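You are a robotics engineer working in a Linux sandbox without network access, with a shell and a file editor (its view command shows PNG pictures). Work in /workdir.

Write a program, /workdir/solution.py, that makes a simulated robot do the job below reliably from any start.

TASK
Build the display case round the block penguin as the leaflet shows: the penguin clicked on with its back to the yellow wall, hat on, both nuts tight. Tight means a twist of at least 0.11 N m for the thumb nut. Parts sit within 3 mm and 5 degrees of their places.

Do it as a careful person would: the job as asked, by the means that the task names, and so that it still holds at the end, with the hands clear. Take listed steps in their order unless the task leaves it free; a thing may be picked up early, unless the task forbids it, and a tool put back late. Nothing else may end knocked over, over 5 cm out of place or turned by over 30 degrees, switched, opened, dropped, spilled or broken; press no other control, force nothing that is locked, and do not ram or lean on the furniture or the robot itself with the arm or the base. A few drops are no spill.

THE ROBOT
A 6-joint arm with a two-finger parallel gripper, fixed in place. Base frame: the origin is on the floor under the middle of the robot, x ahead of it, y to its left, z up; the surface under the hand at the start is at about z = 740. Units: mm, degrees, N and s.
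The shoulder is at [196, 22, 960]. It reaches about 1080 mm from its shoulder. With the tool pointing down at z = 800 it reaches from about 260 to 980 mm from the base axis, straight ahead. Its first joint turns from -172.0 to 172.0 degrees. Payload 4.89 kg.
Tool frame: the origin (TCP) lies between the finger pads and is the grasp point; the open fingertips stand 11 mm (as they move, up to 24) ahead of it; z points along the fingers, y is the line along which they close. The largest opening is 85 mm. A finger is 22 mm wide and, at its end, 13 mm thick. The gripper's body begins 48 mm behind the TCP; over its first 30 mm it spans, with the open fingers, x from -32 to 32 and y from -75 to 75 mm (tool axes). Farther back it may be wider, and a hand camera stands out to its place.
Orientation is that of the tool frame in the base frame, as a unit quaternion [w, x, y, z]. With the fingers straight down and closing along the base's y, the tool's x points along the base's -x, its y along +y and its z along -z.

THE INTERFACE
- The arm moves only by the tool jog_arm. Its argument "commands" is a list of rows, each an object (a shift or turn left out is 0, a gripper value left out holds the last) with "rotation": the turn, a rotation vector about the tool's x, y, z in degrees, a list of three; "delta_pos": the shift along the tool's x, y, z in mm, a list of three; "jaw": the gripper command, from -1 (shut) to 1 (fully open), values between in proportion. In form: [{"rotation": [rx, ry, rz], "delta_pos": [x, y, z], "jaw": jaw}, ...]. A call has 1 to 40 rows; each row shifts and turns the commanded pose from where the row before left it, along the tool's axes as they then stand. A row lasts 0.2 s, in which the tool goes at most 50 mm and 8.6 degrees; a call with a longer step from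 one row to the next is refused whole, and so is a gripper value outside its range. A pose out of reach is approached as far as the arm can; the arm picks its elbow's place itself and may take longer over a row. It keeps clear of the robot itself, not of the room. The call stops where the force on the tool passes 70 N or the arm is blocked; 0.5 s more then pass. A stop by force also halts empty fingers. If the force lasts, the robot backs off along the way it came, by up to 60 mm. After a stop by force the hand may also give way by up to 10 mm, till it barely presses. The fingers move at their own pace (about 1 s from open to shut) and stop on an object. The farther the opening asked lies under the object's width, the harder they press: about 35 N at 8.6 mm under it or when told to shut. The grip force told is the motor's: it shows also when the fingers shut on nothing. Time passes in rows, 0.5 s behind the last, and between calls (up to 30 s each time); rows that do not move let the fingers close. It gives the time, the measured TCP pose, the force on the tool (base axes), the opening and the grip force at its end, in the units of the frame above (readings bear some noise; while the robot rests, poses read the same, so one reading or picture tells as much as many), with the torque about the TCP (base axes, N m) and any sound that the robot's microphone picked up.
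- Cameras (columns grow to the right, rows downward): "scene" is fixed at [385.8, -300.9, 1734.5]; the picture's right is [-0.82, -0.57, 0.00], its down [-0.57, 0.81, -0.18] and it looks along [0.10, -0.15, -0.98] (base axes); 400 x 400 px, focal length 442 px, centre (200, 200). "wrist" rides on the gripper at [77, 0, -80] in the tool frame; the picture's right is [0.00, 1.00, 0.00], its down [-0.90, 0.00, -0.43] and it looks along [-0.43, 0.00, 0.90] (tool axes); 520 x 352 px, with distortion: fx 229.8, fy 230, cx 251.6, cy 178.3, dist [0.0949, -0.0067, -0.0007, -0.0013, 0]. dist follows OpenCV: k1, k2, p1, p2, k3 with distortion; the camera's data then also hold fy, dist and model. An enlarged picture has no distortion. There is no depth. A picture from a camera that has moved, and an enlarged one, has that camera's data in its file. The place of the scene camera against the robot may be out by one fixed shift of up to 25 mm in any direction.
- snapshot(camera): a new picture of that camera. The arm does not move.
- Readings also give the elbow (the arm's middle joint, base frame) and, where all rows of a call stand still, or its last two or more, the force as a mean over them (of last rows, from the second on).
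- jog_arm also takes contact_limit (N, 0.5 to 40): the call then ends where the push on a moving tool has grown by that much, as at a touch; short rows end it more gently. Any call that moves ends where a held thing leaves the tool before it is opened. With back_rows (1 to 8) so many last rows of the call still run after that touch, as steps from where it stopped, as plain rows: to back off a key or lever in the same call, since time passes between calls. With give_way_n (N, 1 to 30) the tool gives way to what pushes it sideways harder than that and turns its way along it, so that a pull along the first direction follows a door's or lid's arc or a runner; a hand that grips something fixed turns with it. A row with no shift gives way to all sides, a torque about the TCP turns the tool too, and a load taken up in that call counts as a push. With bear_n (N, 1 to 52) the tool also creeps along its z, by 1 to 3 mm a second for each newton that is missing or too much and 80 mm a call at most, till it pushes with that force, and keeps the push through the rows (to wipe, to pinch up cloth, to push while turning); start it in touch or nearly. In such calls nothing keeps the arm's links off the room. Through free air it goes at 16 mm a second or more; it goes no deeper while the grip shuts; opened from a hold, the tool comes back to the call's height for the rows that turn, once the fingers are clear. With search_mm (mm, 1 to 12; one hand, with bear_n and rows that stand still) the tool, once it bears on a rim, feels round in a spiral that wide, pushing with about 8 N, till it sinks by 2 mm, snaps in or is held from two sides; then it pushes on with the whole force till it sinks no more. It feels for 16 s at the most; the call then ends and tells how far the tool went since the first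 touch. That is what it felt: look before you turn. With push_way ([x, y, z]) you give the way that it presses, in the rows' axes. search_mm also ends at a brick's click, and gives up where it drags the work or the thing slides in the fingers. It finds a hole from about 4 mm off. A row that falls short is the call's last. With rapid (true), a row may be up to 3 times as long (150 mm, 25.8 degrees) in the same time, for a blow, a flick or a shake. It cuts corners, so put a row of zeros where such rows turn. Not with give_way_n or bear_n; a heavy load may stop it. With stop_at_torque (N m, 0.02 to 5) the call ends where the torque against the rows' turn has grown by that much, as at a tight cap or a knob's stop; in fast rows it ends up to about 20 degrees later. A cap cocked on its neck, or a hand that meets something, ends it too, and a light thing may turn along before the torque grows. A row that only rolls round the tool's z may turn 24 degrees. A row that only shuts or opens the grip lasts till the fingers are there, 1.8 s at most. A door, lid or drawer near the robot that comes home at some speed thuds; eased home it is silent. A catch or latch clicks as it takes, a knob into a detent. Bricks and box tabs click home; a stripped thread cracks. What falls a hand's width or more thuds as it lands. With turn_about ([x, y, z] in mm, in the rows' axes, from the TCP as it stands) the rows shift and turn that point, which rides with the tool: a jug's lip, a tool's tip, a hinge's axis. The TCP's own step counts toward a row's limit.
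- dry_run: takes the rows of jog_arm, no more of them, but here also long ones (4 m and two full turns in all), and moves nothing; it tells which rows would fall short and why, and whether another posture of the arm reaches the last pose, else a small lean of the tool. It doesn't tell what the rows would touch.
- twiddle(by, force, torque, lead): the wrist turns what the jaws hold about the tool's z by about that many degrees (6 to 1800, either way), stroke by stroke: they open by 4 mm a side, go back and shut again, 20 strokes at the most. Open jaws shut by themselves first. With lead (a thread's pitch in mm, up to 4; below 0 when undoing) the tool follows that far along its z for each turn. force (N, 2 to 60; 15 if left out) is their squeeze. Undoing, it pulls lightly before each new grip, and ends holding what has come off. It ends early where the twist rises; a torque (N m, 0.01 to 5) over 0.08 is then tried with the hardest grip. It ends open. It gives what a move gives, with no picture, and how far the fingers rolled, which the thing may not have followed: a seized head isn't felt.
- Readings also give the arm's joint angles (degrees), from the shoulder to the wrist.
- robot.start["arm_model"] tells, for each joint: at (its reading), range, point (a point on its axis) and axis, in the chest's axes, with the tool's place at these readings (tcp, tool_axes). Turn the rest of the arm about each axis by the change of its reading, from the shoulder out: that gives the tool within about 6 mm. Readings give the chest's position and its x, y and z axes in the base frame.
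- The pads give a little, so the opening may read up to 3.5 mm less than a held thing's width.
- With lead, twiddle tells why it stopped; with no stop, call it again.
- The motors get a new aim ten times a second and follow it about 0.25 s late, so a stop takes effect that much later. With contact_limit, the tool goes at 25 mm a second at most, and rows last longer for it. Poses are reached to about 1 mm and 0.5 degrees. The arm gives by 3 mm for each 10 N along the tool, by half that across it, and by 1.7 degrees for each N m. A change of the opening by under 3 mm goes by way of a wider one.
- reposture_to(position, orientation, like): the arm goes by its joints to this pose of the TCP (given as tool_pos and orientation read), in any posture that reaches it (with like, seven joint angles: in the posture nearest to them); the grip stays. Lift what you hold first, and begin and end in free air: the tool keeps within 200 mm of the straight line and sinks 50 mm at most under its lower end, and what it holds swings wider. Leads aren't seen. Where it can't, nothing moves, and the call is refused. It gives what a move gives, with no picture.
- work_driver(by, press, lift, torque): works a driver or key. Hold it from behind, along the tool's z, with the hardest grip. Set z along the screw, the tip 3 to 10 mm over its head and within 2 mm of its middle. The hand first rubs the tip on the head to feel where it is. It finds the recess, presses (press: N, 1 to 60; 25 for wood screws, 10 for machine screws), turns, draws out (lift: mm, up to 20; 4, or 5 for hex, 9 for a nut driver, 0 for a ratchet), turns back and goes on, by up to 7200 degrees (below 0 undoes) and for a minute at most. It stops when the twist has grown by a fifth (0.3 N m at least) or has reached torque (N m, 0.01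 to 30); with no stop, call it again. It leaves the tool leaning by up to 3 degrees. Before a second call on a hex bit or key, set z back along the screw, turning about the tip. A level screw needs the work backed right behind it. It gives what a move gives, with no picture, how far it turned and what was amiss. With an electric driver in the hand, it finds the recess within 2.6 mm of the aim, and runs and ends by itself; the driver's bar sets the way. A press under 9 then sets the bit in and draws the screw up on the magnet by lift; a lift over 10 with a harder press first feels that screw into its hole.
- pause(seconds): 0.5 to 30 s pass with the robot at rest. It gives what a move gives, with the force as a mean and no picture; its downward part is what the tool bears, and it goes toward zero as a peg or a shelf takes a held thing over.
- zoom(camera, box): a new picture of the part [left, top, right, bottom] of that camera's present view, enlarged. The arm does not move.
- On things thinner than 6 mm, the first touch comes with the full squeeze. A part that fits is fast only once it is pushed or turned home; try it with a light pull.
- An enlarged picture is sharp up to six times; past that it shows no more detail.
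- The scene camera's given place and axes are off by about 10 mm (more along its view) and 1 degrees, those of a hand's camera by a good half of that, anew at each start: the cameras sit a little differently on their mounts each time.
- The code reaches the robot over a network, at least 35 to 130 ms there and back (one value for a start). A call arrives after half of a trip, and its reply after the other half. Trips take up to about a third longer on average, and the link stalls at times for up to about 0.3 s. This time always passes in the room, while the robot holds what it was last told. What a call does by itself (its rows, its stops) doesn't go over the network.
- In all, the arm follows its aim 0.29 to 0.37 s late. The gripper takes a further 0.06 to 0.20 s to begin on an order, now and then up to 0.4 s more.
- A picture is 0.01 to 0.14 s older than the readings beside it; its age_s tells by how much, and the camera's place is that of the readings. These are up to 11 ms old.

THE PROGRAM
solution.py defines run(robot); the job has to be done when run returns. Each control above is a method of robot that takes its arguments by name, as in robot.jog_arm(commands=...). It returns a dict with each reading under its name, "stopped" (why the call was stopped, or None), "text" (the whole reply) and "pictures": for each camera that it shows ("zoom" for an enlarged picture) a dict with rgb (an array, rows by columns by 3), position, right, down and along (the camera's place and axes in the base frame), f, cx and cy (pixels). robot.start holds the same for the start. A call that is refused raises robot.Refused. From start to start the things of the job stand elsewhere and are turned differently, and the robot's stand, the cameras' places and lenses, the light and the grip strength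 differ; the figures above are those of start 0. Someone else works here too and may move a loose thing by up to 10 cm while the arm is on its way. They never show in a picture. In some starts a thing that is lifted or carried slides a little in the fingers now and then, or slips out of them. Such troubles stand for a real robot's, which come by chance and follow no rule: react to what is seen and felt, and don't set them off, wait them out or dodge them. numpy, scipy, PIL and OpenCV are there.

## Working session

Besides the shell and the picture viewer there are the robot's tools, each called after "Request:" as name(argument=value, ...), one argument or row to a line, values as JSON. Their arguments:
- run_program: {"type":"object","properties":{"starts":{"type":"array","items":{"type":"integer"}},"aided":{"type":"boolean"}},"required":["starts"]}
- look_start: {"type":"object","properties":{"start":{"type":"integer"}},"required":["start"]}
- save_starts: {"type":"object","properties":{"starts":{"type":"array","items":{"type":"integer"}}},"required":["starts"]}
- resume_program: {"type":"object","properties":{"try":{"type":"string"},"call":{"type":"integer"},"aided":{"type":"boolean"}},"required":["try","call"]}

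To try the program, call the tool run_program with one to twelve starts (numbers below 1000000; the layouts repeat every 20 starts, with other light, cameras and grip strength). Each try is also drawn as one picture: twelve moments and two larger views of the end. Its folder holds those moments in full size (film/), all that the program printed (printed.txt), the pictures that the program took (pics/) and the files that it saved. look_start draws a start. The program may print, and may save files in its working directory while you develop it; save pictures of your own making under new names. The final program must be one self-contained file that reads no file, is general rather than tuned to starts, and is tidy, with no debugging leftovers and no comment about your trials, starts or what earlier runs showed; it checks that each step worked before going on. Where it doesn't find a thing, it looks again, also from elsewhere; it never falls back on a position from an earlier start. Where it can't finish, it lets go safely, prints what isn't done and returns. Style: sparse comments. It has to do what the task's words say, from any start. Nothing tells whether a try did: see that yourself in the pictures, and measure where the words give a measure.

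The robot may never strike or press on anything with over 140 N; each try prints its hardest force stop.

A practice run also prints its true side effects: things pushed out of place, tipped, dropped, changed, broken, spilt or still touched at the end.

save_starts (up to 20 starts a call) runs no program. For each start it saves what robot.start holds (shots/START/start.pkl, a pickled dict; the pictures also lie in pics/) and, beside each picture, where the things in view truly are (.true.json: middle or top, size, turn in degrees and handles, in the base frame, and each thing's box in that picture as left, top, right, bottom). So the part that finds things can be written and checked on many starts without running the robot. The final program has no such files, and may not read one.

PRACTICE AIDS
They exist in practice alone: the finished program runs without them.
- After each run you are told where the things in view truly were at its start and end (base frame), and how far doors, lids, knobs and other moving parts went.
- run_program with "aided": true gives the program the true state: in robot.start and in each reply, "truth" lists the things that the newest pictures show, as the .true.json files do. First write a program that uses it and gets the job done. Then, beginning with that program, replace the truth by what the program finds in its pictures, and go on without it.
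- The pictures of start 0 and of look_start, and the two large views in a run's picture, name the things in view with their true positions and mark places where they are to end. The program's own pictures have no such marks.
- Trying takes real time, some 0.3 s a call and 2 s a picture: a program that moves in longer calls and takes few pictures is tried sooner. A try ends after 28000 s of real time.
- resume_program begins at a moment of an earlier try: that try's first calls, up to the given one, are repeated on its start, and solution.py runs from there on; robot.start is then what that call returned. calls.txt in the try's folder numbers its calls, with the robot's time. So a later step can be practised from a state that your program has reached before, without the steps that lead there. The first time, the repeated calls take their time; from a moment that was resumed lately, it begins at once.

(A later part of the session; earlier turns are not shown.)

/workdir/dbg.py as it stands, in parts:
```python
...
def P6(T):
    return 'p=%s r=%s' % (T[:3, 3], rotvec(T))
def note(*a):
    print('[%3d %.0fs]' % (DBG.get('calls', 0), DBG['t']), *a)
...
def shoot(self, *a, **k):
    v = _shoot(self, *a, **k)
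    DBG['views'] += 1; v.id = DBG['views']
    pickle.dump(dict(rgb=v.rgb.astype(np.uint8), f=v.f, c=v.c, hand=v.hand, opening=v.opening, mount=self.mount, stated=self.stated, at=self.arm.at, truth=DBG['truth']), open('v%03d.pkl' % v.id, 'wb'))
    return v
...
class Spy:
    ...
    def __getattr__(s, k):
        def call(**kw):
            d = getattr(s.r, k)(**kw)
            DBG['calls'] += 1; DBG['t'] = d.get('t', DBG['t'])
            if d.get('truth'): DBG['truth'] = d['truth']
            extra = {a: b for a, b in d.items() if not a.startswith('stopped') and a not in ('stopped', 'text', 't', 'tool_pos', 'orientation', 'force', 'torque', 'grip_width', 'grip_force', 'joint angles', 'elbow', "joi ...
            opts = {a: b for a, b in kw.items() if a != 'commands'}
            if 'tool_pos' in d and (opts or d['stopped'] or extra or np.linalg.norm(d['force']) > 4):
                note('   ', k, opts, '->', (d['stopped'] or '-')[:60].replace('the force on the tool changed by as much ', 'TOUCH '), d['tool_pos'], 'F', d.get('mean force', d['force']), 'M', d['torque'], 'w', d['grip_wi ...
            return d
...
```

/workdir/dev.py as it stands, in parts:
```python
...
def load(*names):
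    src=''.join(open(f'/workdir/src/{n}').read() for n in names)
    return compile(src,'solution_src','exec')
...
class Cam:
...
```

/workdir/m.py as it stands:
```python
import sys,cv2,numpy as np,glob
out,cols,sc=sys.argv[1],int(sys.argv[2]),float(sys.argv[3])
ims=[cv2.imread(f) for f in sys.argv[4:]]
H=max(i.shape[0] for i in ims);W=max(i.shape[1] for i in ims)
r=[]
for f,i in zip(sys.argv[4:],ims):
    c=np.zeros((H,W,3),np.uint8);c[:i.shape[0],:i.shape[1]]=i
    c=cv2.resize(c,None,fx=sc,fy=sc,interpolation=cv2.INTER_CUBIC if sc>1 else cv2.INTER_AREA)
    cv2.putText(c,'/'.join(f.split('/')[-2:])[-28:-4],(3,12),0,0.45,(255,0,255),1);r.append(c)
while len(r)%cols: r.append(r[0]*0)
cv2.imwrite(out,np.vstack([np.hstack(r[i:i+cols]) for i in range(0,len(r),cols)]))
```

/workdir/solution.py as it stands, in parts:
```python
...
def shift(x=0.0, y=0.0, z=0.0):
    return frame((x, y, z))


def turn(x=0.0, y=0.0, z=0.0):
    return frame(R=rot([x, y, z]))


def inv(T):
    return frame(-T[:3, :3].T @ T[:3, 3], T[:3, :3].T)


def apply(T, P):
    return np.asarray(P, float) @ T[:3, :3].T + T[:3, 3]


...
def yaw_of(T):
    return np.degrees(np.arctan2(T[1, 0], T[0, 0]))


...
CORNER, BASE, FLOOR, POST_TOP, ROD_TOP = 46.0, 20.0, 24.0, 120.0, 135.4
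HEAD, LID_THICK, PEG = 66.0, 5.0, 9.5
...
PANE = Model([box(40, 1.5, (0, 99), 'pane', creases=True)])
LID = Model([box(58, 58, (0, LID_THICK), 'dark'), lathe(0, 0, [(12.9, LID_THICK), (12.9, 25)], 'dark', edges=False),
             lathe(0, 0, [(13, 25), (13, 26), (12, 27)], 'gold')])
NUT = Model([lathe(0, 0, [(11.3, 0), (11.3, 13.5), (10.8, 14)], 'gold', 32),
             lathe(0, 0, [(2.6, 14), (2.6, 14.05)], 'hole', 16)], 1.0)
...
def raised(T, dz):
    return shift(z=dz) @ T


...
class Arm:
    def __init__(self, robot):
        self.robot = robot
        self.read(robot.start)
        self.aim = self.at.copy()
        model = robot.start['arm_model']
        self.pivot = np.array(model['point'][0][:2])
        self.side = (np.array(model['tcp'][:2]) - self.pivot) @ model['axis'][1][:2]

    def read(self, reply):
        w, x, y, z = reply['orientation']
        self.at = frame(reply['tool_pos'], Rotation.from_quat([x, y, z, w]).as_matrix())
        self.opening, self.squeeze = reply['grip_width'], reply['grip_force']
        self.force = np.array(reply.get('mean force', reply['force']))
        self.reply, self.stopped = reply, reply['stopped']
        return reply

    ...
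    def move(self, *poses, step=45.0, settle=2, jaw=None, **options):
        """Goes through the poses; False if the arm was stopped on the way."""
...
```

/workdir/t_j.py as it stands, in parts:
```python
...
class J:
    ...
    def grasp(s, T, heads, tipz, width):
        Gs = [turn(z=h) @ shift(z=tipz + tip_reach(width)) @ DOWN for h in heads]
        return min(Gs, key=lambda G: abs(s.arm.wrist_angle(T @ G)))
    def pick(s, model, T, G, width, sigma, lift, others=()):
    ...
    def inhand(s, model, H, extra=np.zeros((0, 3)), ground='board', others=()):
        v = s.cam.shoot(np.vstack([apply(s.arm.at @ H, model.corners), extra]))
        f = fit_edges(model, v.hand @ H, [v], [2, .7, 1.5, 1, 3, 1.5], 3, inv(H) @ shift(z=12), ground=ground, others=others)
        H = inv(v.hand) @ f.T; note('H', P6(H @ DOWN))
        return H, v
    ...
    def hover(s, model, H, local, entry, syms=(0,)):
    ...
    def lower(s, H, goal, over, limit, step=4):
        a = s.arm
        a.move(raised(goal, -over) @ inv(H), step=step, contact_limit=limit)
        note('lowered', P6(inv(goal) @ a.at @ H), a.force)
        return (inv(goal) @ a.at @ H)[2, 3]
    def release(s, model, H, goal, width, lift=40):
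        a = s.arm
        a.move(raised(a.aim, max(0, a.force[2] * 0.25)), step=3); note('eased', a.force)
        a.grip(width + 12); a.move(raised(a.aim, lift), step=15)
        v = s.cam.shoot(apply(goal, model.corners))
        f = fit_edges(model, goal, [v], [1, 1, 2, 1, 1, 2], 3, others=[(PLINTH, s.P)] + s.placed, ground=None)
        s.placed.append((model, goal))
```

```bash
cd /workdir; cat > t3.py <<'E'
def setup(robot):
    st = dict(robot.pause(seconds=0.5))
    st['arm_model'] = {'point': [[60.0, 0.0, 0.0]], 'axis': [[0.0, 0.0, 1.0], [0.9873, 0.159, 0.0]], 'tcp': [258.2, -387.9, 61.5]}
    st['pictures'] = robot.snapshot(camera='wrist')['pictures']
    robot.start = st
    j = J(robot)
    j.cam.stated = np.array([[0.00024096368560847284, -0.9018784561369192, -0.4319898057739192, 77.4], [0.9999996508476396, 0.0005629768476256078, -0.000617544870588875, 0.0999999999999659], [0.0008001506735429601, -0.4319895061377709, 0.9018782769009037, -78.49999999999989], [0.0, 0.0, 0.0, 1.0]])
    j.cam.mount = np.array([[0.0019628789563806213, -0.9007660465066784, -0.43430021479033437, 74.02699468071089], [0.9999746611665832, 0.004739904642141308, -0.005311339638909785, 0.4604866686903428], [0.006842816012362645, -0.4342787846127316, 0.9007525260049556, -68.4660151973946], [0.0, 0.0, 0.0, 1.0]])
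    j.P = shift(463.43, -407.34, 746.16) @ turn(z=132.54)
    return j
def run(robot):
    j = setup(robot); a = j.arm; zb = 746.16
    flat = [2, 2, 0, 0, 0, 2]
    T = shift(644.15, -295.42, zb) @ turn(z=-135.3)
    H = j.pick(PANE, T, j.grasp(T, [0, 180], 65, 3), 3, [1, 1, 0, 1.5, 0, .3], 35)
    H, goal = j.hover(PANE, H, shift(0, -CORNER, BASE), 100, (0, 180))
    z = j.lower(H, goal, -90, 6, 2)
    if z > 95: return
    z = j.lower(H, goal, 3, 12, 5)
    j.release(PANE, H, goal, 3)
    T = shift(361, -682, zb) @ turn(z=-147)
    H = j.pick(LID, T, j.grasp(T, [0, 90, 180, 270], 8, 26), 26, flat, 25)
    H, goal = j.hover(LID, H, shift(z=POST_TOP), ROD_TOP - POST_TOP, (0, 90, 180, 270))
    z = j.lower(H, goal, 3, 8, 2)
    if z > 4: return
    j.release(LID, H, goal, 26)
    for T, x in zip((shift(337, -440, zb), shift(370, -326, zb - 8)), (-CORNER, CORNER)):
        H = j.pick(NUT, T, j.grasp(T, np.arange(0, 360, 15), 2.5, 22), 22, [2, 2, 0, 0, 0, 0], 25)
        H, goal = j.hover(NUT, H, shift(x, -CORNER, POST_TOP + LID_THICK), ROD_TOP - POST_TOP - LID_THICK, np.arange(0, 360, 15))
        j.lower(H, goal, 3, 4, 1)
        for k in range(4):
            a.read(robot.twiddle(by=1080, force=15, torque=0.15, lead=1.0)); a.aim = a.at.copy()
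            note(a.reply['text'].replace('\n', '; '), P6(inv(goal) @ a.at @ H))
            j.cam.shoot(apply(goal, NUT.corners), 15)
            if 'twist' in a.reply['text']: break
        j.release(NUT, H, goal, 22)
E
cat src/{a_geom,b_models,c_fit,e_arm}.py t_j.py t3.py dbg.py > solution.py
```

```text
(no output)
```

Request:
resume_program(
  try="007_start0",
  call=98,
  aided=true,
)

```text
start 0: the program ran to its end; ended at 617 s after 71 calls; force stops 0; side effects: none; picture: runs/009_start0/film.png
truly, at the start (base frame, mm): case plinth middle [463.0, -407.0, 815.0], turned 133.0 degrees; corner post middle [296.0, -499.0, 798.0], turned -135.0 degrees; corner post middle [246.0, -548.0, 798.0], turned -135.0 degrees; acrylic pane middle [567.0, -218.0, 797.0], turned -135.0 degrees; acrylic pane middle [606.0, -257.0, 797.0], turned -135.0 degrees; acrylic pane middle [644.0, -296.0, 797.0], turned -135.0 degrees; case lid middle [361.0, -682.0, 761.0], turned -147.0 degrees; block penguin middle [386.0, -505.0, 786.0], turned -123.0 degrees; red bobble hat middle [589.0, -480.0, 760.0], turned 12.0 degrees; thumb nut middle [370.0, -326.0, 747.0], turned 141.0 degrees; thumb nut middle [337.0, -440.0, 755.0], turned -36.0 degrees; case work board middle [501.0, -436.0, 754.0], turned -135.0 degrees
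truly, at the end (base frame, mm): case plinth middle [464.0, -407.0, 815.0], turned 133.0 degrees; corner post middle [467.0, -342.0, 818.0], turned -137.0 degrees; acrylic pane middle [432.0, -373.0, 817.0], turned 43.0 degrees; case lid middle [464.0, -407.0, 881.0], turned -137.0 degrees; block penguin middle [467.0, -405.0, 811.0], turned 132.0 degrees; thumb nut middle [466.0, -342.0, 880.0], turned 112.0 degrees; thumb nut middle [529.0, -410.0, 880.0], turned 161.0 degrees; case work board middle [501.0, -436.0, 754.0], turned -135.0 degrees; case leaflet middle [748.0, -634.0, 873.0], turned -136.0 degrees
.01] w 21.3 35.2 
[ 61 452s] lowered p=[-0.25 -0.14  5.2 ] r=[0.17 0.17 0.39] [-0.3  0.5 -0.2]
[ 62 515s]     twiddle {'by': 1080, 'force': 15, 'torque': 0.15, 'lead': 1.0} -> - [466.6, -343.1, 907.8] F [-0.01, 0.0, -0.05] M [-0.02, -0.03, -0.02] w 32.5 0.0 {'fingers rolled': 1040.0, 'strokes': 7}
[ 62 515s] t: 515.1; tool_pos: [466.6, -343.1, 907.8]; orientation: [-0.014, 0.981, -0.194, -0.012]; force: [0.1, 0.3, -0.3]; mean force: [-0.01, 0.0, -0.05]; torque: [-0.02, -0.03, -0.02]; grip_width: 32.5; grip_force: 0.0; joint angles: [-54.8, 13.5, 0.0, 110.7, 122.0, 89.8, 147.5]; elbow: [123.8, -79.6, 1374.5]; chest position: [0.2, -0.1, 959.9]; chest axes: [[1.0, 0.0, 0.0], [0.0, 1.0, 0.0], [0.0, 0.0, 1.0]]; fingers rolled: 1040.0; strokes: 7 p=[0.56 0.18 3.74] r=[  -2.74    4.3  -140.4 ]
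[ 64 577s]     twiddle {'by': 1080, 'force': 15, 'torque': 0.15, 'lead': 1.0} -> - [466.5, -343.4, 907.5] F [-0.04, -0.33, 0.18] M [-0.01, 0.0, 0.01] w 32.5 0.0 {'fingers rolled': 900.0, 'strokes': 6}
[ 64 577s] t: 576.6; tool_pos: [466.5, -343.4, 907.5]; orientation: [-0.021, 0.981, -0.194, -0.006]; force: [-0.9, 0.0, -0.5]; mean force: [-0.04, -0.33, 0.18]; torque: [-0.01, 0.0, 0.01]; grip_width: 32.5; grip_force: 0.0; joint angles: [-55.4, 13.4, 0.0, 110.8, 122.0, 88.7, 147.1]; elbow: [125.6, -75.7, 1372.0]; chest position: [0.2, -0.1, 959.9]; chest axes: [[1.0, 0.0, 0.0], [0.0, 1.0, 0.0], [0.0, 0.0, 1.0]]; fingers rolled: 900.0; strokes: 6 p=[0.93 0.27 3.46] r=[  -1.45    4.79 -140.39]
[ 66 612s]     twiddle {'by': 1080, 'force': 15, 'torque': 0.15, 'lead': 1.0} -> the twist at the wrist rose to the torque asked for [466.3, -342.9, 907.7] F [0.07, 0.04, -0.16] M [0.02, -0.04, 0.01] w 32.5 0.1 {'fingers rolled': 239.0, 'strokes': 4}
[ 66 612s] t: 612.0; tool_pos: [466.3, -342.9, 907.7]; orientation: [-0.013, 0.386, 0.922, 0.016]; force: [0.3, 0.9, -0.5]; mean force: [0.07, 0.04, -0.16]; torque: [0.02, -0.04, 0.01]; grip_width: 32.5; grip_force: 0.1; joint angles: [-55.1, 13.4, 0.0, 110.7, 121.9, 89.3, -9.7]; elbow: [125.6, -75.7, 1372.0]; chest position: [0.2, -0.1, 959.9]; chest axes: [[1.0, 0.0, 0.0], [0.0, 1.0, 0.0], [0.0, 0.0, 1.0]]; fingers rolled: 239.0; strokes: 4; stopped: the twist at the wrist rose to the torque asked for p=[-1.02  1.15  3.69] r=[ 0.78 -0.95 16.42]
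[ 68 613s] eased [ 0.41 -0.3   0.03]
[ 71 617s] fit020 NUT views [22] share 0.80 n 86 d [ 0.02  0.19  0.96 -0.18 -0.13 -0.06] at [ 466.26 -342.16  872.12] yaw -2.52 tilt 0.22
cpu 3.1123846659999996
```

```bash
cd /workdir; cut -c1-330 runs/009_start0/printed.txt | sed 's/the force on the tool changed by as much as was asked; the commanded pose now lies on the row.s line, as far along as the tool got/TOUCH/g' | grep -v "^\[.*\] t: "; python m.py v/m1.png 4 0.5 runs/009_start0/f0{0[3-9],1[0-9],20}*.jpg
```

```text
[  1 192s]     pause {'seconds': 0.5} -> - [432.4, -374.0, 901.8] F [0.09, 0.26, -0.12] M [0.0, 0.01, -0.02] w 14.9 0.1 
[  4 199s] fit001 PANE views [1] share 0.95 n 177 d [ 0.07 -1.01  0.03 -1.86 -0.   -0.22] at [ 643.39 -294.75  746.19] yaw -135.52 tilt 1.86
[  5 201s] at grasp p=[-0.14 -0.28  0.82] r=[0.13 0.28 0.07]
[  6 203s] grip 2.9 29.6 [-0.41  0.29  0.23]
[  7 205s] lifted 2.9 [-0.14  0.16 -0.37]
[  8 205s] fit002 PANE views [2] share 0.94 n 90 d [-1.1   0.01  0.12 -0.21  0.97  0.07] at [ 643.35 -294.72  781.97] yaw -135.61 tilt 2.15
[  8 205s] H p=[-0.12  0.32 88.97] r=[  0.99   0.3  179.99]
[ 10 210s] fit003 PANE views [3] share 0.94 n 96 d [ 1.06  0.49  0.09  0.22 -0.86 -0.39] at [ 497.96 -376.02  873.06] yaw 133.30 tilt 0.87
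[ 10 210s] H p=[-0.21  0.51 89.05] r=[ -0.35  -0.05 179.61]
[ 10 210s] fit004 PLINTH views [3] share 0.68 n 263 d [-0.04 -0.01  0.   -0.   -0.   -0.02] at [ 463.47 -407.36  746.16] yaw 132.52 tilt 0.00
[ 11 211s] align p=[-0.58 -1.31 -0.71] r=[-0.01  0.33  0.31]
[ 12 214s]     jog_arm {'contact_limit': 6} -> - [497.6, -377.1, 944.9] F [-0.24, 0.03, -0.31] M [0.04, -0.01, -0.03] w 2.9 29.6 
[ 12 214s] lowered p=[-0.96 -0.29 89.69] r=[-0.07  0.18  0.31] [-0.24  0.03 -0.31]
[ 13 218s]     jog_arm {'contact_limit': 12} -> - [497.6, -376.7, 854.9] F [0.06, 0.31, 6.44] M [0.2, 0.19, 0.02] w 2.9 29.8 
[ 13 218s] lowered p=[-0.51 -0.49 -0.31] r=[-0.02  0.08  0.21] [0.06 0.31 6.44]
[ 14 220s] eased [-0.35  0.63  3.64]
[ 15 221s]     jog_arm {} -> - [499.2, -374.9, 853.3] F [4.9, 3.59, 1.37] M [-0.05, 0.09, 0.07] w 13.8 0.1 
[ 17 223s] fit005 PANE views [4] share 0.92 n 57 d [-0.29 -0.04  1.47  0.06 -0.18 -0.31] at [ 497.55 -376.42  767.63] yaw 132.23 tilt 0.19
[ 19 227s] fit006 LID views [5] share 0.98 n 147 d [-0.08  0.52 -0.   -0.    0.   -0.13] at [ 361.35 -682.39  746.16] yaw -147.13 tilt 0.00
[ 20 230s] at grasp p=[-0.35  0.91 -0.18] r=[ 0.05 -0.16 -0.16]
[ 21 232s] grip 25.5 34.9 [-0.17  0.05  0.39]
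[ 22 233s] lifted 25.5 [ 0.25 -0.1  -0.83]
[ 23 233s] fit007 LID views [6] share 0.90 n 120 d [-0.29  0.85  0.04 -0.03  0.18 -0.08] at [ 362.36 -682.41  770.39] yaw -147.09 tilt 0.31
[ 23 233s] H p=[ 0.24  0.03 32.58] r=[ 0.16  0.44 90.07]
[ 25 238s] fit008 LID views [7] share 0.91 n 122 d [ 0.62  0.07 -0.21  0.08 -0.14  0.03] at [ 463.19 -406.58  889.5 ] yaw -137.43 tilt 0.11
[ 25 238s] H p=[ 0.81  0.08 32.37] r=[ 0.12  0.27 90.1 ]
[ 25 238s] fit009 PLINTH views [7] share 0.78 n 108 d [-0.59  0.65  0.   -0.    0.   -0.34] at [ 463.35 -408.21  746.16] yaw 132.20 tilt 0.00
[ 26 239s] align p=[-0.34 -0.04 -0.03] r=[ 0.11 -0.13  0.07]
[ 27 242s]     jog_arm {'contact_limit': 8} -> stopped in row 12: TOUCH  [464.5, -408.0, 898.5] F [-0.3, 0.6, 0.7] M [0.02, -0.03, -0.01] w 25.5 34.9 
[ 27 242s] lowered p=[-0.38  0.63 -0.03] r=[0.16 0.02 0.07] [-0.3  0.6  0.7]
[ 28 244s] eased [-0.44 -0.06 -0.08]
[ 31 247s] fit010 LID views [8] share 0.99 n 149 d [-0.38  0.78  0.04 -0.16  0.08  0.08] at [ 464.24 -407.66  866.2 ] yaw -137.38 tilt 0.18
[ 33 250s] fit011 NUT views [9] share 0.65 n 70 d [-0.3  -0.94  0.   -0.   -0.   -0.  ] at [ 336.7  -440.94  746.16] yaw -0.00 tilt 0.00
[ 34 252s] at grasp p=[ 0.17 -0.06  0.16] r=[0.07 0.09 0.21]
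[ 35 254s] grip 22.6 35.3 [ 0.16  0.15 -0.09]
[ 36 256s] lifted 22.6 [-0.08  0.09  0.06]
[ 37 256s] fit012 NUT views [10] share 0.56 n 40 d [ 1.08 -0.06 -0.6  -0.05 -1.78 -0.02] at [ 336.78 -440.76  771.79] yaw 0.07 tilt 1.74
[ 37 256s] H p=[ 0.32  0.02 26.12] r=[  1.12  -1.67 -75.22]
[ 39 259s] fit013 NUT views [11] share 0.78 n 66 d [ 0.96  0.24 -0.97 -0.08  0.53  0.18] at [ 528.41 -409.07  890.88] yaw 27.12 tilt 0.75
[ 39 259s] H p=[ 1.4   0.28 25.15] r=[  0.71  -1.27 -75.04]
[ 39 259s] fit014 PLINTH views [11] share 0.00 n 0 d [0. 0. 0. 0. 0. 0.] at [ 463.43 -407.34  746.16] yaw 132.54 tilt 0.00
[ 40 261s] align p=[ 0.58 -0.42 -0.56] r=[0.2  0.04 0.11]
[ 41 262s]     jog_arm {'contact_limit': 4} -> stopped in row 5: TOUCH a [530.0, -411.8, 907.1] F [0.5, 0.8, -0.4] M [0.0, 0.02, -0.02] w 22.6 34.3 
[ 41 262s] lowered p=[ 0.28 -0.15 10.84] r=[0.2  0.04 0.11] [ 0.5  0.8 -0.4]
[ 42 325s]     twiddle {'by': 1080, 'force': 15, 'torque': 0.15, 'lead': 1.0} -> - [528.8, -410.6, 905.4] F [-0.05, -0.03, 0.13] M [-0.01, 0.02, 0.0] w 33.9 0.0 {'fingers rolled': 1060.0, 'strokes': 7}
[ 44 386s]     twiddle {'by': 1080, 'force': 15, 'torque': 0.15, 'lead': 1.0} -> - [528.6, -410.6, 904.5] F [-0.16, 0.01, -0.02] M [0.01, 0.03, 0.0] w 33.8 0.1 {'fingers rolled': 900.0, 'strokes': 6}
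[ 46 430s]     twiddle {'by': 1080, 'force': 15, 'torque': 0.15, 'lead': 1.0} -> the twist at the wrist rose to the torque asked for [528.5, -410.3, 904.6] F [-0.02, -0.13, -0.08] M [0.03, 0.0, 0.02] w 32.5 0.0 {'fingers rolled': 361.0, 'strokes': 5}
[ 48 432s] eased [ 0.06 -0.32 -0.43]
[ 51 435s] fit015 NUT views [15] share 0.90 n 72 d [ 0.43  0.18  0.65  0.02 -0.1  -0.05] at [ 528.72 -409.77  871.81] yaw 27.49 tilt 0.10
[ 53 438s] fit016 NUT views [16] share 0.69 n 75 d [-0.03  0.01  0.   -0.   -0.   -0.  ] at [ 369.97 -325.99  738.16] yaw -0.00 tilt 0.00
[ 54 441s]     jog_arm {} -> - [370.7, -326.6, 769.4] F [-1.09, 2.75, 12.22] M [0.14, -0.34, 0.08] w 42.6 1.5 
[ 54 441s] at grasp p=[-0.89  0.33 -4.34] r=[-0.84 -0.31 -0.41]
[ 55 443s]     jog_arm {} -> - [372.8, -325.2, 771.6] F [5.53, 7.41, 17.34] M [0.23, -0.38, 0.16] w 21.3 34.6 
[ 55 443s] grip 21.3 34.6 [ 5.53  7.41 17.34]
[ 56 444s] lifted 21.3 [-0.11 -0.18 -0.41]
[ 57 444s] fit017 NUT views [17] share 0.10 n 8 d [-1.63  0.61 -1.01 -0.25 -0.81 -0.01] at [ 367.93 -329.11  758.73] yaw -0.37 tilt 0.88
[ 57 444s] H p=[-0.89 -2.83 32.38] r=[  1.03   0.21 -59.33]
[ 59 448s] fit018 NUT views [18] share 0.67 n 43 d [ 2.3   2.29  0.51 -1.06 -1.75 -0.1 ] at [ 467.12 -339.86  890.09] yaw -1.96 tilt 2.00
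[ 59 448s] H p=[ 0.78 -0.16 32.9 ] r=[  0.97  -1.93 -59.41]
[ 59 448s] fit019 PLINTH views [18] share 0.93 n 14 d [ 0.06  0.33  0.   -0.    0.    0.17] at [ 463.14 -407.52  746.16] yaw 132.71 tilt 0.00
[ 60 449s] align p=[-0.73 -0.46  0.2 ] r=[0.17 0.17 0.39]
[ 61 452s]     jog_arm {'contact_limit': 4} -> stopped in row 10: TOUCH  [467.2, -344.2, 909.2] F [-0.3, 0.5, -0.2] M [-0.01, -0.01, 0.01] w 21.3 35.2 
[ 61 452s] lowered p=[-0.25 -0.14  5.2 ] r=[0.17 0.17 0.39] [-0.3  0.5 -0.2]
[ 62 515s]     twiddle {'by': 1080, 'force': 15, 'torque': 0.15, 'lead': 1.0} -> - [466.6, -343.1, 907.8] F [-0.01, 0.0, -0.05] M [-0.02, -0.03, -0.02] w 32.5 0.0 {'fingers rolled': 1040.0, 'strokes': 7}
[ 64 577s]     twiddle {'by': 1080, 'force': 15, 'torque': 0.15, 'lead': 1.0} -> - [466.5, -343.4, 907.5] F [-0.04, -0.33, 0.18] M [-0.01, 0.0, 0.01] w 32.5 0.0 {'fingers rolled': 900.0, 'strokes': 6}
[ 66 612s]     twiddle {'by': 1080, 'force': 15, 'torque': 0.15, 'lead': 1.0} -> the twist at the wrist rose to the torque asked for [466.3, -342.9, 907.7] F [0.07, 0.04, -0.16] M [0.02, -0.04, 0.01] w 32.5 0.1 {'fingers rolled': 239.0, 'strokes': 4}
[ 68 613s] eased [ 0.41 -0.3   0.03]
[ 71 617s] fit020 NUT views [22] share 0.80 n 86 d [ 0.02  0.19  0.96 -0.18 -0.13 -0.06] at [ 466.26 -342.16  872.12] yaw -2.52 tilt 0.22
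cpu 3.1123846659999996
```

View /workdir/v/m1.png

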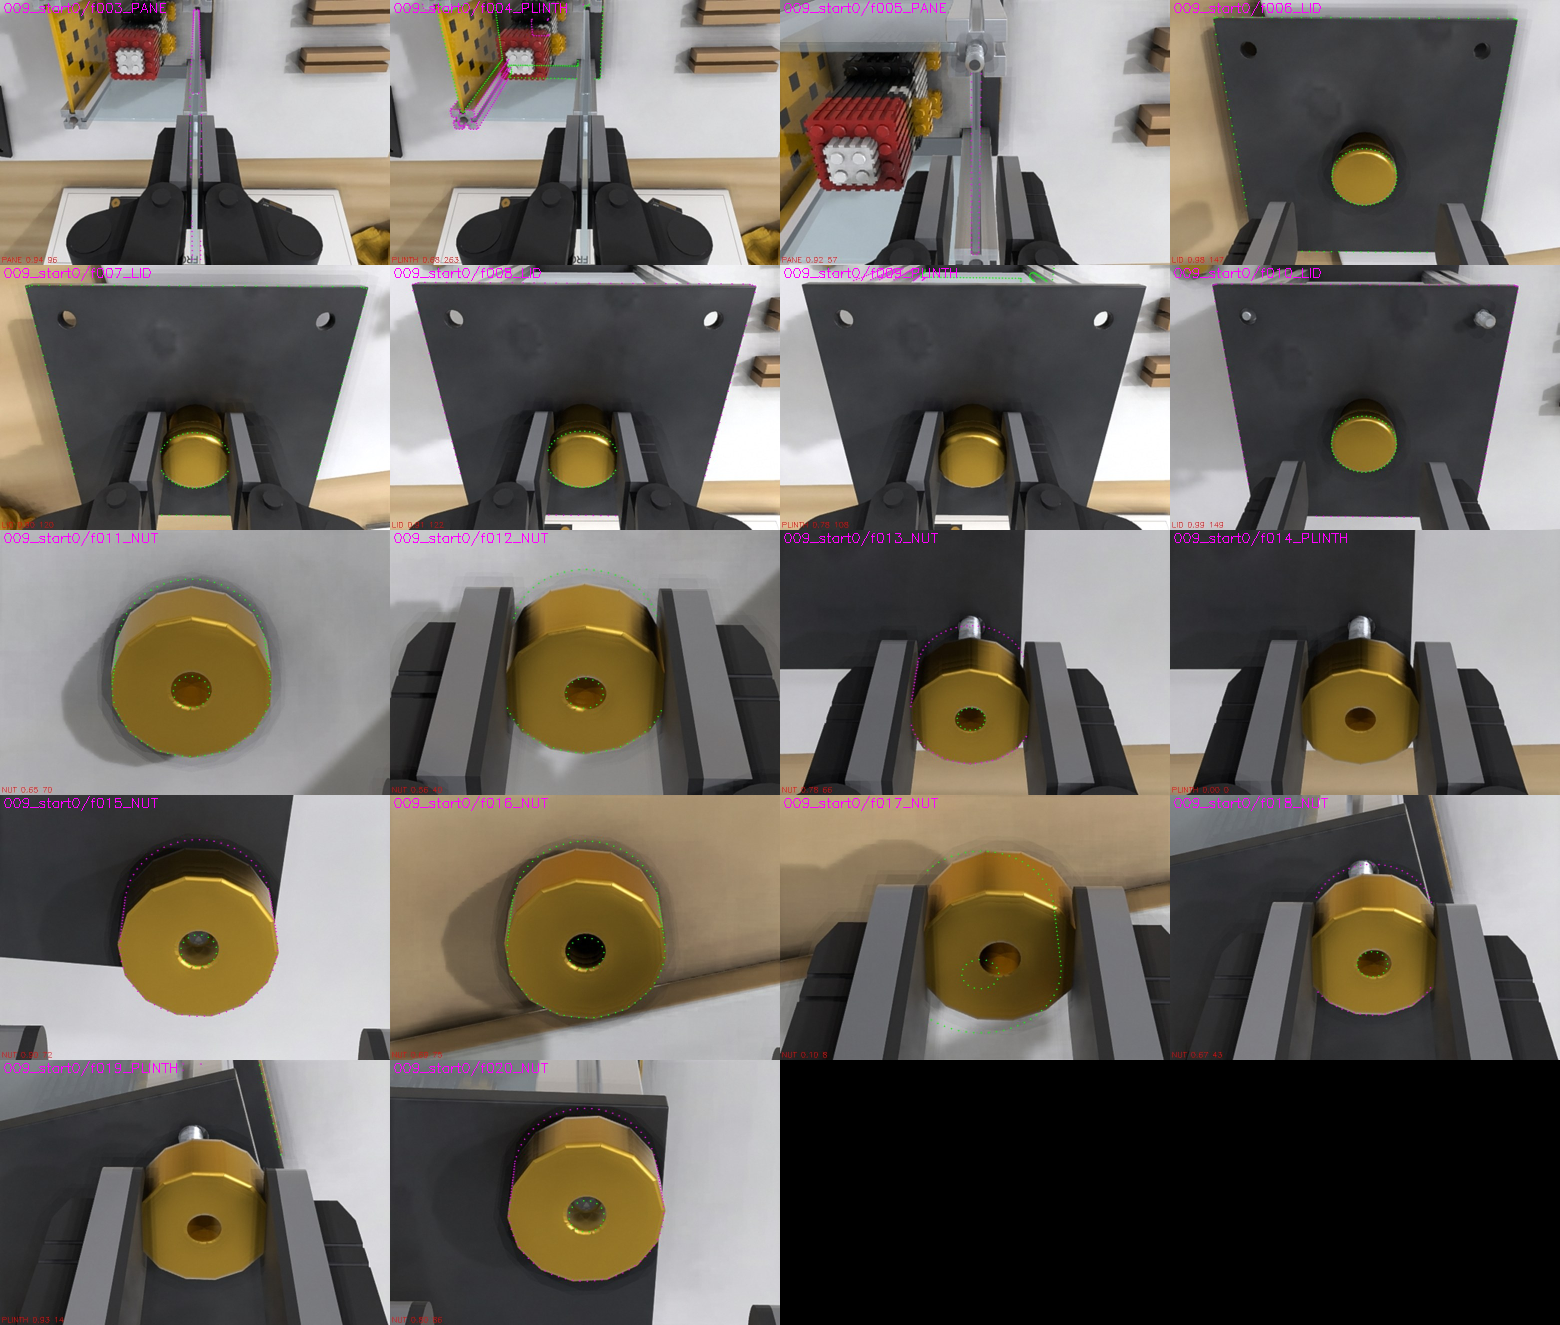

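```bash
cd /workdir; sed -n '97,112p;122,128p;136,142p;165,172p' runs/009_start0/calls.txt | tr '\n' ';'; 
python - <<'E'
s=open('/workdir/t3.py').read()
open('/workdir/t_setup.py','w').write(s[:s.index('def run(robot)')])
E
cat > t4.py <<'E'
def capture(j, H, goal, entry, offs, depth=6, limit=6):
    a = j.arm
    for dx, dy, rz in offs:
        g = goal @ shift(dx, dy) @ turn(z=rz)
        a.move(raised(g, entry + 2.5) @ inv(H), step=5, settle=4)
        e = inv(goal) @ a.at @ H
        a.move(raised(g, entry - depth) @ inv(H), step=2, contact_limit=limit)
        f = inv(goal) @ a.at @ H
        print('CAP cmd', dx, dy, rz, 'before', e[:2, 3], round(yaw_of(e), 1), 'after', f[:2, 3], 'z %.1f' % (f[2, 3] - entry), 'F', a.force, 'IN' if f[2, 3] < entry - depth + 2 else '')
        a.move(raised(a.aim, entry + 3 - f[2, 3]), step=5, settle=0)
def run(robot):
    j = setup(robot); a = j.arm
    goal = j.P @ shift(0, -CORNER, BASE)
    H = inv(a.at) @ raised(goal, 102) @ shift(-.58, -1.31, -.71)
    H, v = j.inhand(PANE, H, ground=None)
    capture(j, H, goal, 100, [(x, 0, 0) for x in np.arange(-3, 3.1, .5)] + [(0, y, 0) for y in np.arange(-2.5, 2.6, .5)] + [(0, 0, r) for r in (-3,-2,-1,1,2,3)])
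    H, v = j.inhand(PANE, H, ground=None)
E
cat src/{a_geom,b_models,c_fit,e_arm}.py t_j.py t_setup.py t4.py dbg.py > solution.py
```

```text
97 191.0 s jog_arm;98 191.0 s zoom;99 192.1 s pause;100 192.2 s snapshot;101 198.7 s jog_arm;102 198.7 s zoom;103 200.9 s jog_arm;104 202.8 s jog_arm;105 204.7 s jog_arm;106 204.7 s zoom;107 209.5 s jog_arm;108 209.5 s zoom;109 211.0 s jog_arm;110 213.5 s jog_arm;111 218.3 s jog_arm;112 219.7 s jog_arm;122 237.7 s jog_arm;123 237.7 s zoom;124 239.3 s jog_arm;125 242.4 s jog_arm;126 243.6 s jog_arm;127 245.1 s jog_arm;128 246.7 s jog_arm;136 259.4 s jog_arm;137 259.4 s zoom;138 260.8 s jog_arm;139 262.3 s jog_arm;140 324.7 s twiddle;141 324.9 s zoom;142 385.8 s twiddle;165 612.1 s zoom;166 613.3 s jog_arm;167 615.2 s jog_arm;168 616.9 s jog_arm;169 616.9 s zoom;
```

Request:
resume_program(
  try="009_start0",
  call=109,
)

```text
start 0: the program ran to its end; ended at 348 s after 94 calls; force stops 0; side effects: case pane3 is still touched; picture: runs/010_start0/film.png
truly, at the start (base frame, mm): case plinth middle [463.0, -407.0, 815.0], turned 133.0 degrees; corner post middle [296.0, -499.0, 798.0], turned -135.0 degrees; corner post middle [246.0, -548.0, 798.0], turned -135.0 degrees; acrylic pane middle [567.0, -218.0, 797.0], turned -135.0 degrees; acrylic pane middle [606.0, -257.0, 797.0], turned -135.0 degrees; acrylic pane middle [644.0, -296.0, 797.0], turned -135.0 degrees; case lid middle [361.0, -682.0, 761.0], turned -147.0 degrees; block penguin middle [386.0, -505.0, 786.0], turned -123.0 degrees; red bobble hat middle [589.0, -480.0, 760.0], turned 12.0 degrees; thumb nut middle [370.0, -326.0, 747.0], turned 141.0 degrees; thumb nut middle [337.0, -440.0, 755.0], turned -36.0 degrees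; case work board middle [501.0, -436.0, 754.0], turned -135.0 degrees
truly, at the end (base frame, mm): case plinth middle [464.0, -408.0, 815.0], turned 133.0 degrees; corner post middle [529.0, -410.0, 818.0], turned -142.0 degrees; corner post middle [467.0, -343.0, 818.0], turned -142.0 degrees; acrylic pane middle [495.0, -441.0, 817.0], turned 43.0 degrees; acrylic pane middle [432.0, -374.0, 817.0], turned 43.0 degrees; acrylic pane middle [498.0, -377.0, 919.0], turned 135.0 degrees; case lid middle [361.0, -682.0, 761.0], turned -147.0 degrees; block penguin middle [467.0, -405.0, 811.0], turned 132.0 degrees; red bobble hat middle [464.0, -408.0, 851.0], turned 43.0 degrees; thumb nut middle [370.0, -326.0, 747.0], turned 141.0 degrees; thumb nut middle [337.0, -440.0, 755.0], turned -36.0 degrees; case work board middle [502.0, -436.0, 754.0], turned -135.0 degrees; case leaflet middle [748.0, -634.0, 873.0], turned -136.0 degrees
7  0.27 -0.43] IN
[ 65 307s]     jog_arm {'contact_limit': 6} -> stopped in row 4: TOUCH a [496.3, -377.8, 957.3] F [0.1, -0.6, 0.6] M [0.03, -0.02, 0.0] w 2.8 30.2 
CAP cmd 0 1.0 0 before [0.49 1.72] 0.3 after [0.2  1.85] z 2.3 F [ 0.1 -0.6  0.6] 
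[ 68 312s]     jog_arm {'contact_limit': 6} -> - [496.1, -376.9, 948.8] F [-0.24, 1.15, 0.15] M [0.15, 0.01, 0.04] w 2.8 30.0 
CAP cmd 0 1.5 0 before [0.28 1.15] -0.2 after [0.23 0.47] z -6.2 F [-0.24  1.15  0.15] IN
[ 71 316s]     jog_arm {'contact_limit': 6} -> stopped in row 4: TOUCH a [495.5, -377.8, 956.4] F [0.1, -0.3, 1.3] M [-0.03, -0.03, -0.03] w 2.8 29.9 
CAP cmd 0 2.0 0 before [0.19 1.79] -0.2 after [-0.17  1.84] z 1.4 F [ 0.1 -0.3  1.3] 
[ 74 320s]     jog_arm {'contact_limit': 6} -> stopped in row 4: TOUCH a [495.3, -378.8, 957.3] F [0.1, -0.7, 0.9] M [0.0, 0.02, -0.02] w 2.8 30.3 
CAP cmd 0 2.5 0 before [0.31 2.49] -0.2 after [0.26 2.53] z 2.3 F [ 0.1 -0.7  0.9] 
[ 77 324s]     jog_arm {'contact_limit': 6} -> stopped in row 4: TOUCH a [497.1, -376.7, 956.2] F [0.0, -0.9, -0.5] M [-0.04, 0.01, 0.03] w 2.8 29.3 
CAP cmd 0 0 -3 before [-0.01 -0.16] -2.7 after [-1.09  0.03] z 1.2 F [ 0.  -0.9 -0.5] 
[ 80 328s]     jog_arm {'contact_limit': 6} -> stopped in row 6: TOUCH a [496.7, -376.2, 953.4] F [-0.3, -0.3, -0.4] M [0.04, -0.03, 0.02] w 2.8 29.8 
CAP cmd 0 0 -2 before [ 1.44 -0.05] -2.2 after [ 1.21 -0.29] z -1.6 F [-0.3 -0.3 -0.4] 
[ 83 332s]     jog_arm {'contact_limit': 6} -> - [497.4, -377.0, 949.6] F [-1.32, 1.97, 0.43] M [0.15, 0.1, 0.05] w 2.8 29.4 
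CAP cmd 0 0 -1 before [-0.04  0.24] -0.9 after [ 0.08 -0.08] z -5.4 F [-1.32  1.97  0.43] IN
[ 86 337s]     jog_arm {'contact_limit': 6} -> - [497.1, -376.5, 949.1] F [-0.63, 0.86, 0.0] M [0.02, 0.06, 0.03] w 2.8 29.4 
CAP cmd 0 0 1 before [-0.02 -0.03] 0.9 after [ 0.27 -0.15] z -5.9 F [-0.63  0.86  0.  ] IN
[ 89 342s]     jog_arm {'contact_limit': 6} -> - [497.3, -377.0, 948.6] F [-1.09, 2.06, -0.3] M [0.19, 0.06, 0.0] w 2.8 29.5 
CAP cmd 0 0 2 before [-0.29 -0.03] 1.9 after [0.17 0.03] z -6.4 F [-1.09  2.06 -0.3 ] IN
[ 92 347s]     jog_arm {'contact_limit': 6} -> - [497.3, -377.0, 948.6] F [-1.39, 1.72, 0.68] M [0.13, 0.08, -0.12] w 3.3 29.6 
CAP cmd 0 0 3 before [-0. -0.] 2.9 after [0.18 0.05] z -6.4 F [-1.39  1.72  0.68] IN
[ 94 348s] fit002 PANE views [2] share 0.98 n 94 d [-1.61 -0.37 -0.04 -0.44 -4.02  0.67] at [ 502.9  -381.75  869.5 ] yaw 134.84 tilt 4.17
[ 94 348s] H p=[-5.97  0.58 88.65] r=[   5.6    -0.47 -179.61]
cpu 0.6601842850000001
```

```bash
cd /workdir; grep -E "CAP|H p=" runs/010_start0/printed.txt; python m.py v/m1.png 2 1 runs/010_start0/f00*.jpg
```

```text
[  3 212s] H p=[ 1.03  0.38 88.8 ] r=[  0.71  -0.2  179.62]
CAP cmd -3.0 0 0 before [-2.26  0.23] -0.2 after [-2.59  0.18] z -0.9 F [0.  0.3 0.1] 
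CAP cmd -2.5 0 0 before [-2.52  0.26] -0.2 after [-2.47  0.12] z -0.8 F [-0.6  1.   0.2] 
CAP cmd -2.0 0 0 before [-2.59  0.33] 0.3 after [-2.07 -0.05] z -0.8 F [-0.3 -0.2  1.7] 
CAP cmd -1.5 0 0 before [-1.29 -0.32] 0.3 after [-2.13 -0.5 ] z -0.9 F [0.5 0.8 0.8] 
CAP cmd -1.0 0 0 before [-0.69  0.48] -0.2 after [0.26 0.04] z -6.1 F [-0.45  1.38  0.16] IN
CAP cmd -0.5 0 0 before [-0.26  0.35] -0.2 after [0.03 0.22] z -6.7 F [ 0.11  0.56 -0.32] IN
CAP cmd 0.0 0 0 before [0.18 0.09] -0.2 after [0.39 0.17] z -6.5 F [ 0.08  0.03 -0.31] IN
CAP cmd 0.5 0 0 before [ 1.25 -0.08] -0.2 after [ 1.17 -0.01] z -7.1 F [-0.05  0.24 -0.22] IN
CAP cmd 1.0 0 0 before [ 1.39 -0.07] -0.2 after [1.34 0.33] z -6.2 F [ 0.91  0.84 -0.11] IN
CAP cmd 1.5 0 0 before [2.7  0.62] -0.2 after [2.15 0.31] z -6.5 F [ 0.44  0.43 -0.44] IN
CAP cmd 2.0 0 0 before [2.43 0.47] -0.2 after [2.05 0.32] z -6.0 F [ 0.21  0.18 -0.35] IN
CAP cmd 2.5 0 0 before [2.51 0.12] -0.2 after [ 2.39 -0.2 ] z -6.4 F [ 1.37 -1.87  0.18] IN
CAP cmd 3.0 0 0 before [3.51 0.02] -0.2 after [ 3.67 -0.01] z 0.0 F [0.3 0.  1. ] 
CAP cmd 0 -2.5 0 before [-0.06 -2.68] -0.2 after [-0.42 -2.49] z -0.3 F [-0.8 -0.9  1. ] 
CAP cmd 0 -2.0 0 before [ 0.87 -1.07] 0.3 after [ 0.73 -0.84] z -5.6 F [-0.03 -0.36 -0.48] IN
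CAP cmd 0 -1.5 0 before [ 0.23 -1.02] 0.3 after [ 0.4 -0.1] z -6.2 F [-0.23  0.15 -0.28] IN
CAP cmd 0 -1.0 0 before [ 0.55 -0.23] 0.3 after [ 0.85 -0.11] z -5.9 F [-0.04 -0.03 -0.2 ] IN
CAP cmd 0 -0.5 0 before [0.68 0.06] 0.3 after [ 1.21 -0.21] z -5.3 F [-0.15  0.09 -0.26] IN
CAP cmd 0 0.0 0 before [0.36 0.89] 0.3 after [0.58 0.69] z -6.0 F [ 0.16  0.3  -0.34] IN
CAP cmd 0 0.5 0 before [0.87 0.7 ] 0.3 after [1.15 0.71] z -6.6 F [ 0.47  0.27 -0.43] IN
CAP cmd 0 1.0 0 before [0.49 1.72] 0.3 after [0.2  1.85] z 2.3 F [ 0.1 -0.6  0.6] 
CAP cmd 0 1.5 0 before [0.28 1.15] -0.2 after [0.23 0.47] z -6.2 F [-0.24  1.15  0.15] IN
CAP cmd 0 2.0 0 before [0.19 1.79] -0.2 after [-0.17  1.84] z 1.4 F [ 0.1 -0.3  1.3] 
CAP cmd 0 2.5 0 before [0.31 2.49] -0.2 after [0.26 2.53] z 2.3 F [ 0.1 -0.7  0.9] 
CAP cmd 0 0 -3 before [-0.01 -0.16] -2.7 after [-1.09  0.03] z 1.2 F [ 0.  -0.9 -0.5] 
CAP cmd 0 0 -2 before [ 1.44 -0.05] -2.2 after [ 1.21 -0.29] z -1.6 F [-0.3 -0.3 -0.4] 
CAP cmd 0 0 -1 before [-0.04  0.24] -0.9 after [ 0.08 -0.08] z -5.4 F [-1.32  1.97  0.43] IN
CAP cmd 0 0 1 before [-0.02 -0.03] 0.9 after [ 0.27 -0.15] z -5.9 F [-0.63  0.86  0.  ] IN
CAP cmd 0 0 2 before [-0.29 -0.03] 1.9 after [0.17 0.03] z -6.4 F [-1.09  2.06 -0.3 ] IN
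CAP cmd 0 0 3 before [-0. -0.] 2.9 after [0.18 0.05] z -6.4 F [-1.39  1.72  0.68] IN
[ 94 348s] H p=[-5.97  0.58 88.65] r=[   5.6    -0.47 -179.61]
```

View /workdir/v/m1.png

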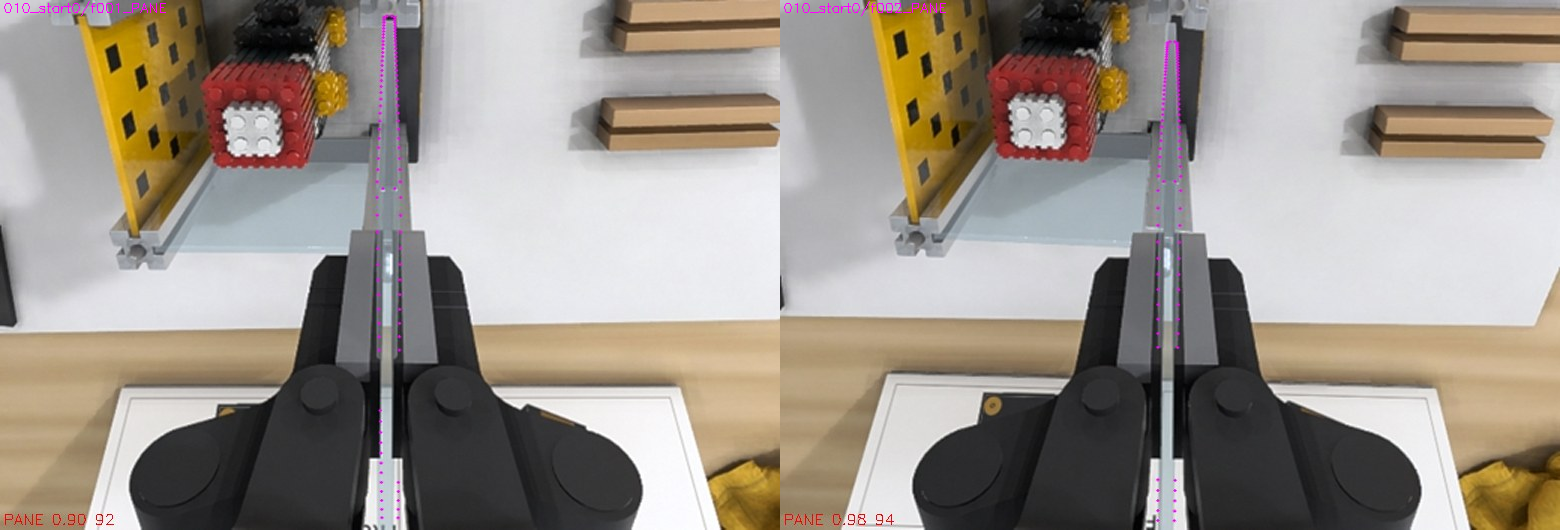

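```bash
cd /workdir; cat > t5.py <<'E'
def run(robot):
    j = setup(robot); a = j.arm
    goal = j.P @ shift(0, -CORNER, BASE)
    H = inv(a.at) @ raised(goal, 102) @ shift(-.58, -1.31, -.71)
    a.move(raised(a.aim, 8), settle=4)
    for k in range(2):
        for p in ([40,0,0],[-40,0,0],[40,0,99],[-40,0,99],[0,0,99]):
            j.cam.shoot(apply(a.at @ H, [p]), 3)
        j.cam.shoot(apply(a.at @ H, [[40,0,0],[-40,0,0],[40,0,99],[-40,0,0]]), 3)
        j.cam.shoot(apply(a.at @ H, [[40,0,0],[-40,0,0],[40,0,99],[-40,0,0]]), 3)
        a.move(shift(60,60,20) @ a.aim, settle=4)
E
cat src/{a_geom,b_models,c_fit,e_arm}.py t_j.py t_setup.py t5.py dbg.py > solution.py; python - <<'E'
import pickle,numpy as np
exec(open('/workdir/dev.py').read())
for s in range(20):
    st=pickle.load(open(f'/workdir/shots/{s}/start.pkl','rb'));c=Cam(st);w=st['pictures']['wrist']
    print(s,c.stated[:3,3],c.stated[:3,2],w['f'],w['rgb'].shape,w['cx'],w['cy'],w['dist'][:2])
E
```

```text
0 [ 77.4   0.1 -78.5] [-0.43 -0.    0.9 ] 229.8 (352, 520, 3) 251.6 178.3 [ 0.09 -0.01]
1 [ 76.8  -0.2 -79.1] [-0.43 -0.    0.9 ] 229.8 (352, 520, 3) 251.6 178.3 [ 0.09 -0.01]
2 [ 77.2  -0.5 -78.4] [-0.43  0.    0.9 ] 229.8 (352, 520, 3) 251.6 178.3 [ 0.09 -0.01]
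3 [ 77.2   0.  -78.9] [-0.43  0.    0.9 ] 229.8 (352, 520, 3) 251.6 178.3 [ 0.09 -0.01]
4 [ 76.8  -0.5 -79. ] [-0.43  0.    0.9 ] 229.8 (352, 520, 3) 251.6 178.3 [ 0.09 -0.01]
5 [ 76.4  -0.5 -78.8] [-0.43 -0.    0.9 ] 229.8 (352, 520, 3) 251.6 178.3 [ 0.09 -0.01]
6 [ 77.   -0.6 -78.8] [-0.43  0.    0.9 ] 229.8 (352, 520, 3) 251.6 178.3 [ 0.09 -0.01]
7 [ 77.    0.3 -78.8] [-0.43  0.    0.9 ] 229.8 (352, 520, 3) 251.6 178.3 [ 0.09 -0.01]
8 [ 77.4   0.2 -78.5] [-0.43  0.    0.9 ] 229.8 (352, 520, 3) 251.6 178.3 [ 0.09 -0.01]
9 [ 77.    0.4 -78.5] [-0.43  0.    0.9 ] 229.8 (352, 520, 3) 251.6 178.3 [ 0.09 -0.01]
10 [ 76.66  -0.46 -78.45] [-0.43  0.    0.9 ] 229.8 (352, 520, 3) 251.6 178.3 [ 0.09 -0.01]
11 [ 77.1  -0.6 -78.8] [-0.43  0.    0.9 ] 229.8 (352, 520, 3) 251.6 178.3 [ 0.09 -0.01]
12 [ 77.1   0.5 -78.9] [-0.43  0.    0.9 ] 229.8 (352, 520, 3) 251.6 178.3 [ 0.09 -0.01]
13 [ 77.2  -0.5 -79.1] [-0.43 -0.    0.9 ] 229.8 (352, 520, 3) 251.6 178.3 [ 0.09 -0.01]
14 [ 77.5  -0.3 -78.6] [-0.43 -0.    0.9 ] 229.8 (352, 520, 3) 251.6 178.3 [ 0.09 -0.01]
15 [ 76.6  -0.4 -78.3] [-0.43 -0.    0.9 ] 229.8 (352, 520, 3) 251.6 178.3 [ 0.09 -0.01]
16 [ 77.7   0.2 -79. ] [-0.43  0.    0.9 ] 229.8 (352, 520, 3) 251.6 178.3 [ 0.09 -0.01]
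17 [ 76.4  -0.1 -78.5] [-0.43  0.    0.9 ] 229.8 (352, 520, 3) 251.6 178.3 [ 0.09 -0.01]
18 [ 77.    0.2 -78.7] [-0.43 -0.    0.9 ] 229.8 (352, 520, 3) 251.6 178.3 [ 0.09 -0.01]
19 [ 74.1   0.3 -71.6] [-0.43 -0.    0.9 ] 229.8 (352, 520, 3) 251.6 178.3 [ 0.09 -0.01]
```

Request:
resume_program(
  try="009_start0",
  call=109,
)

```text
start 0: the program ran to its end; ended at 218 s after 19 calls; force stops 0; side effects: case pane3 is still touched; picture: runs/011_start0/film.png
truly, at the start (base frame, mm): case plinth middle [463.0, -407.0, 815.0], turned 133.0 degrees; corner post middle [296.0, -499.0, 798.0], turned -135.0 degrees; corner post middle [246.0, -548.0, 798.0], turned -135.0 degrees; acrylic pane middle [567.0, -218.0, 797.0], turned -135.0 degrees; acrylic pane middle [606.0, -257.0, 797.0], turned -135.0 degrees; acrylic pane middle [644.0, -296.0, 797.0], turned -135.0 degrees; case lid middle [361.0, -682.0, 761.0], turned -147.0 degrees; block penguin middle [386.0, -505.0, 786.0], turned -123.0 degrees; red bobble hat middle [589.0, -480.0, 760.0], turned 12.0 degrees; thumb nut middle [370.0, -326.0, 747.0], turned 141.0 degrees; thumb nut middle [337.0, -440.0, 755.0], turned -36.0 degrees; case work board middle [501.0, -436.0, 754.0], turned -135.0 degrees
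truly, at the end (base frame, mm): case plinth middle [464.0, -407.0, 815.0], turned 133.0 degrees; corner post middle [528.0, -410.0, 818.0], turned -137.0 degrees; corner post middle [466.0, -342.0, 818.0], turned -137.0 degrees; acrylic pane middle [495.0, -441.0, 817.0], turned 43.0 degrees; acrylic pane middle [433.0, -373.0, 817.0], turned 43.0 degrees; acrylic pane middle [618.0, -258.0, 969.0], turned 132.0 degrees; case lid middle [361.0, -682.0, 761.0], turned -147.0 degrees; block penguin middle [466.0, -405.0, 811.0], turned 132.0 degrees; red bobble hat middle [464.0, -407.0, 851.0], turned 43.0 degrees; thumb nut middle [370.0, -326.0, 747.0], turned 141.0 degrees; thumb nut middle [337.0, -440.0, 755.0], turned -36.0 degrees; case work board middle [501.0, -436.0, 754.0], turned -135.0 degrees; case leaflet middle [748.0, -634.0, 873.0], turned -136.0 degrees
[  1 212s]     pause {'seconds': 0.5} -> - [498.0, -375.9, 956.4] F [0.09, 0.26, -0.39] M [0.0, 0.01, -0.02] w 2.8 29.3 
cpu 0.2709940369999999
```

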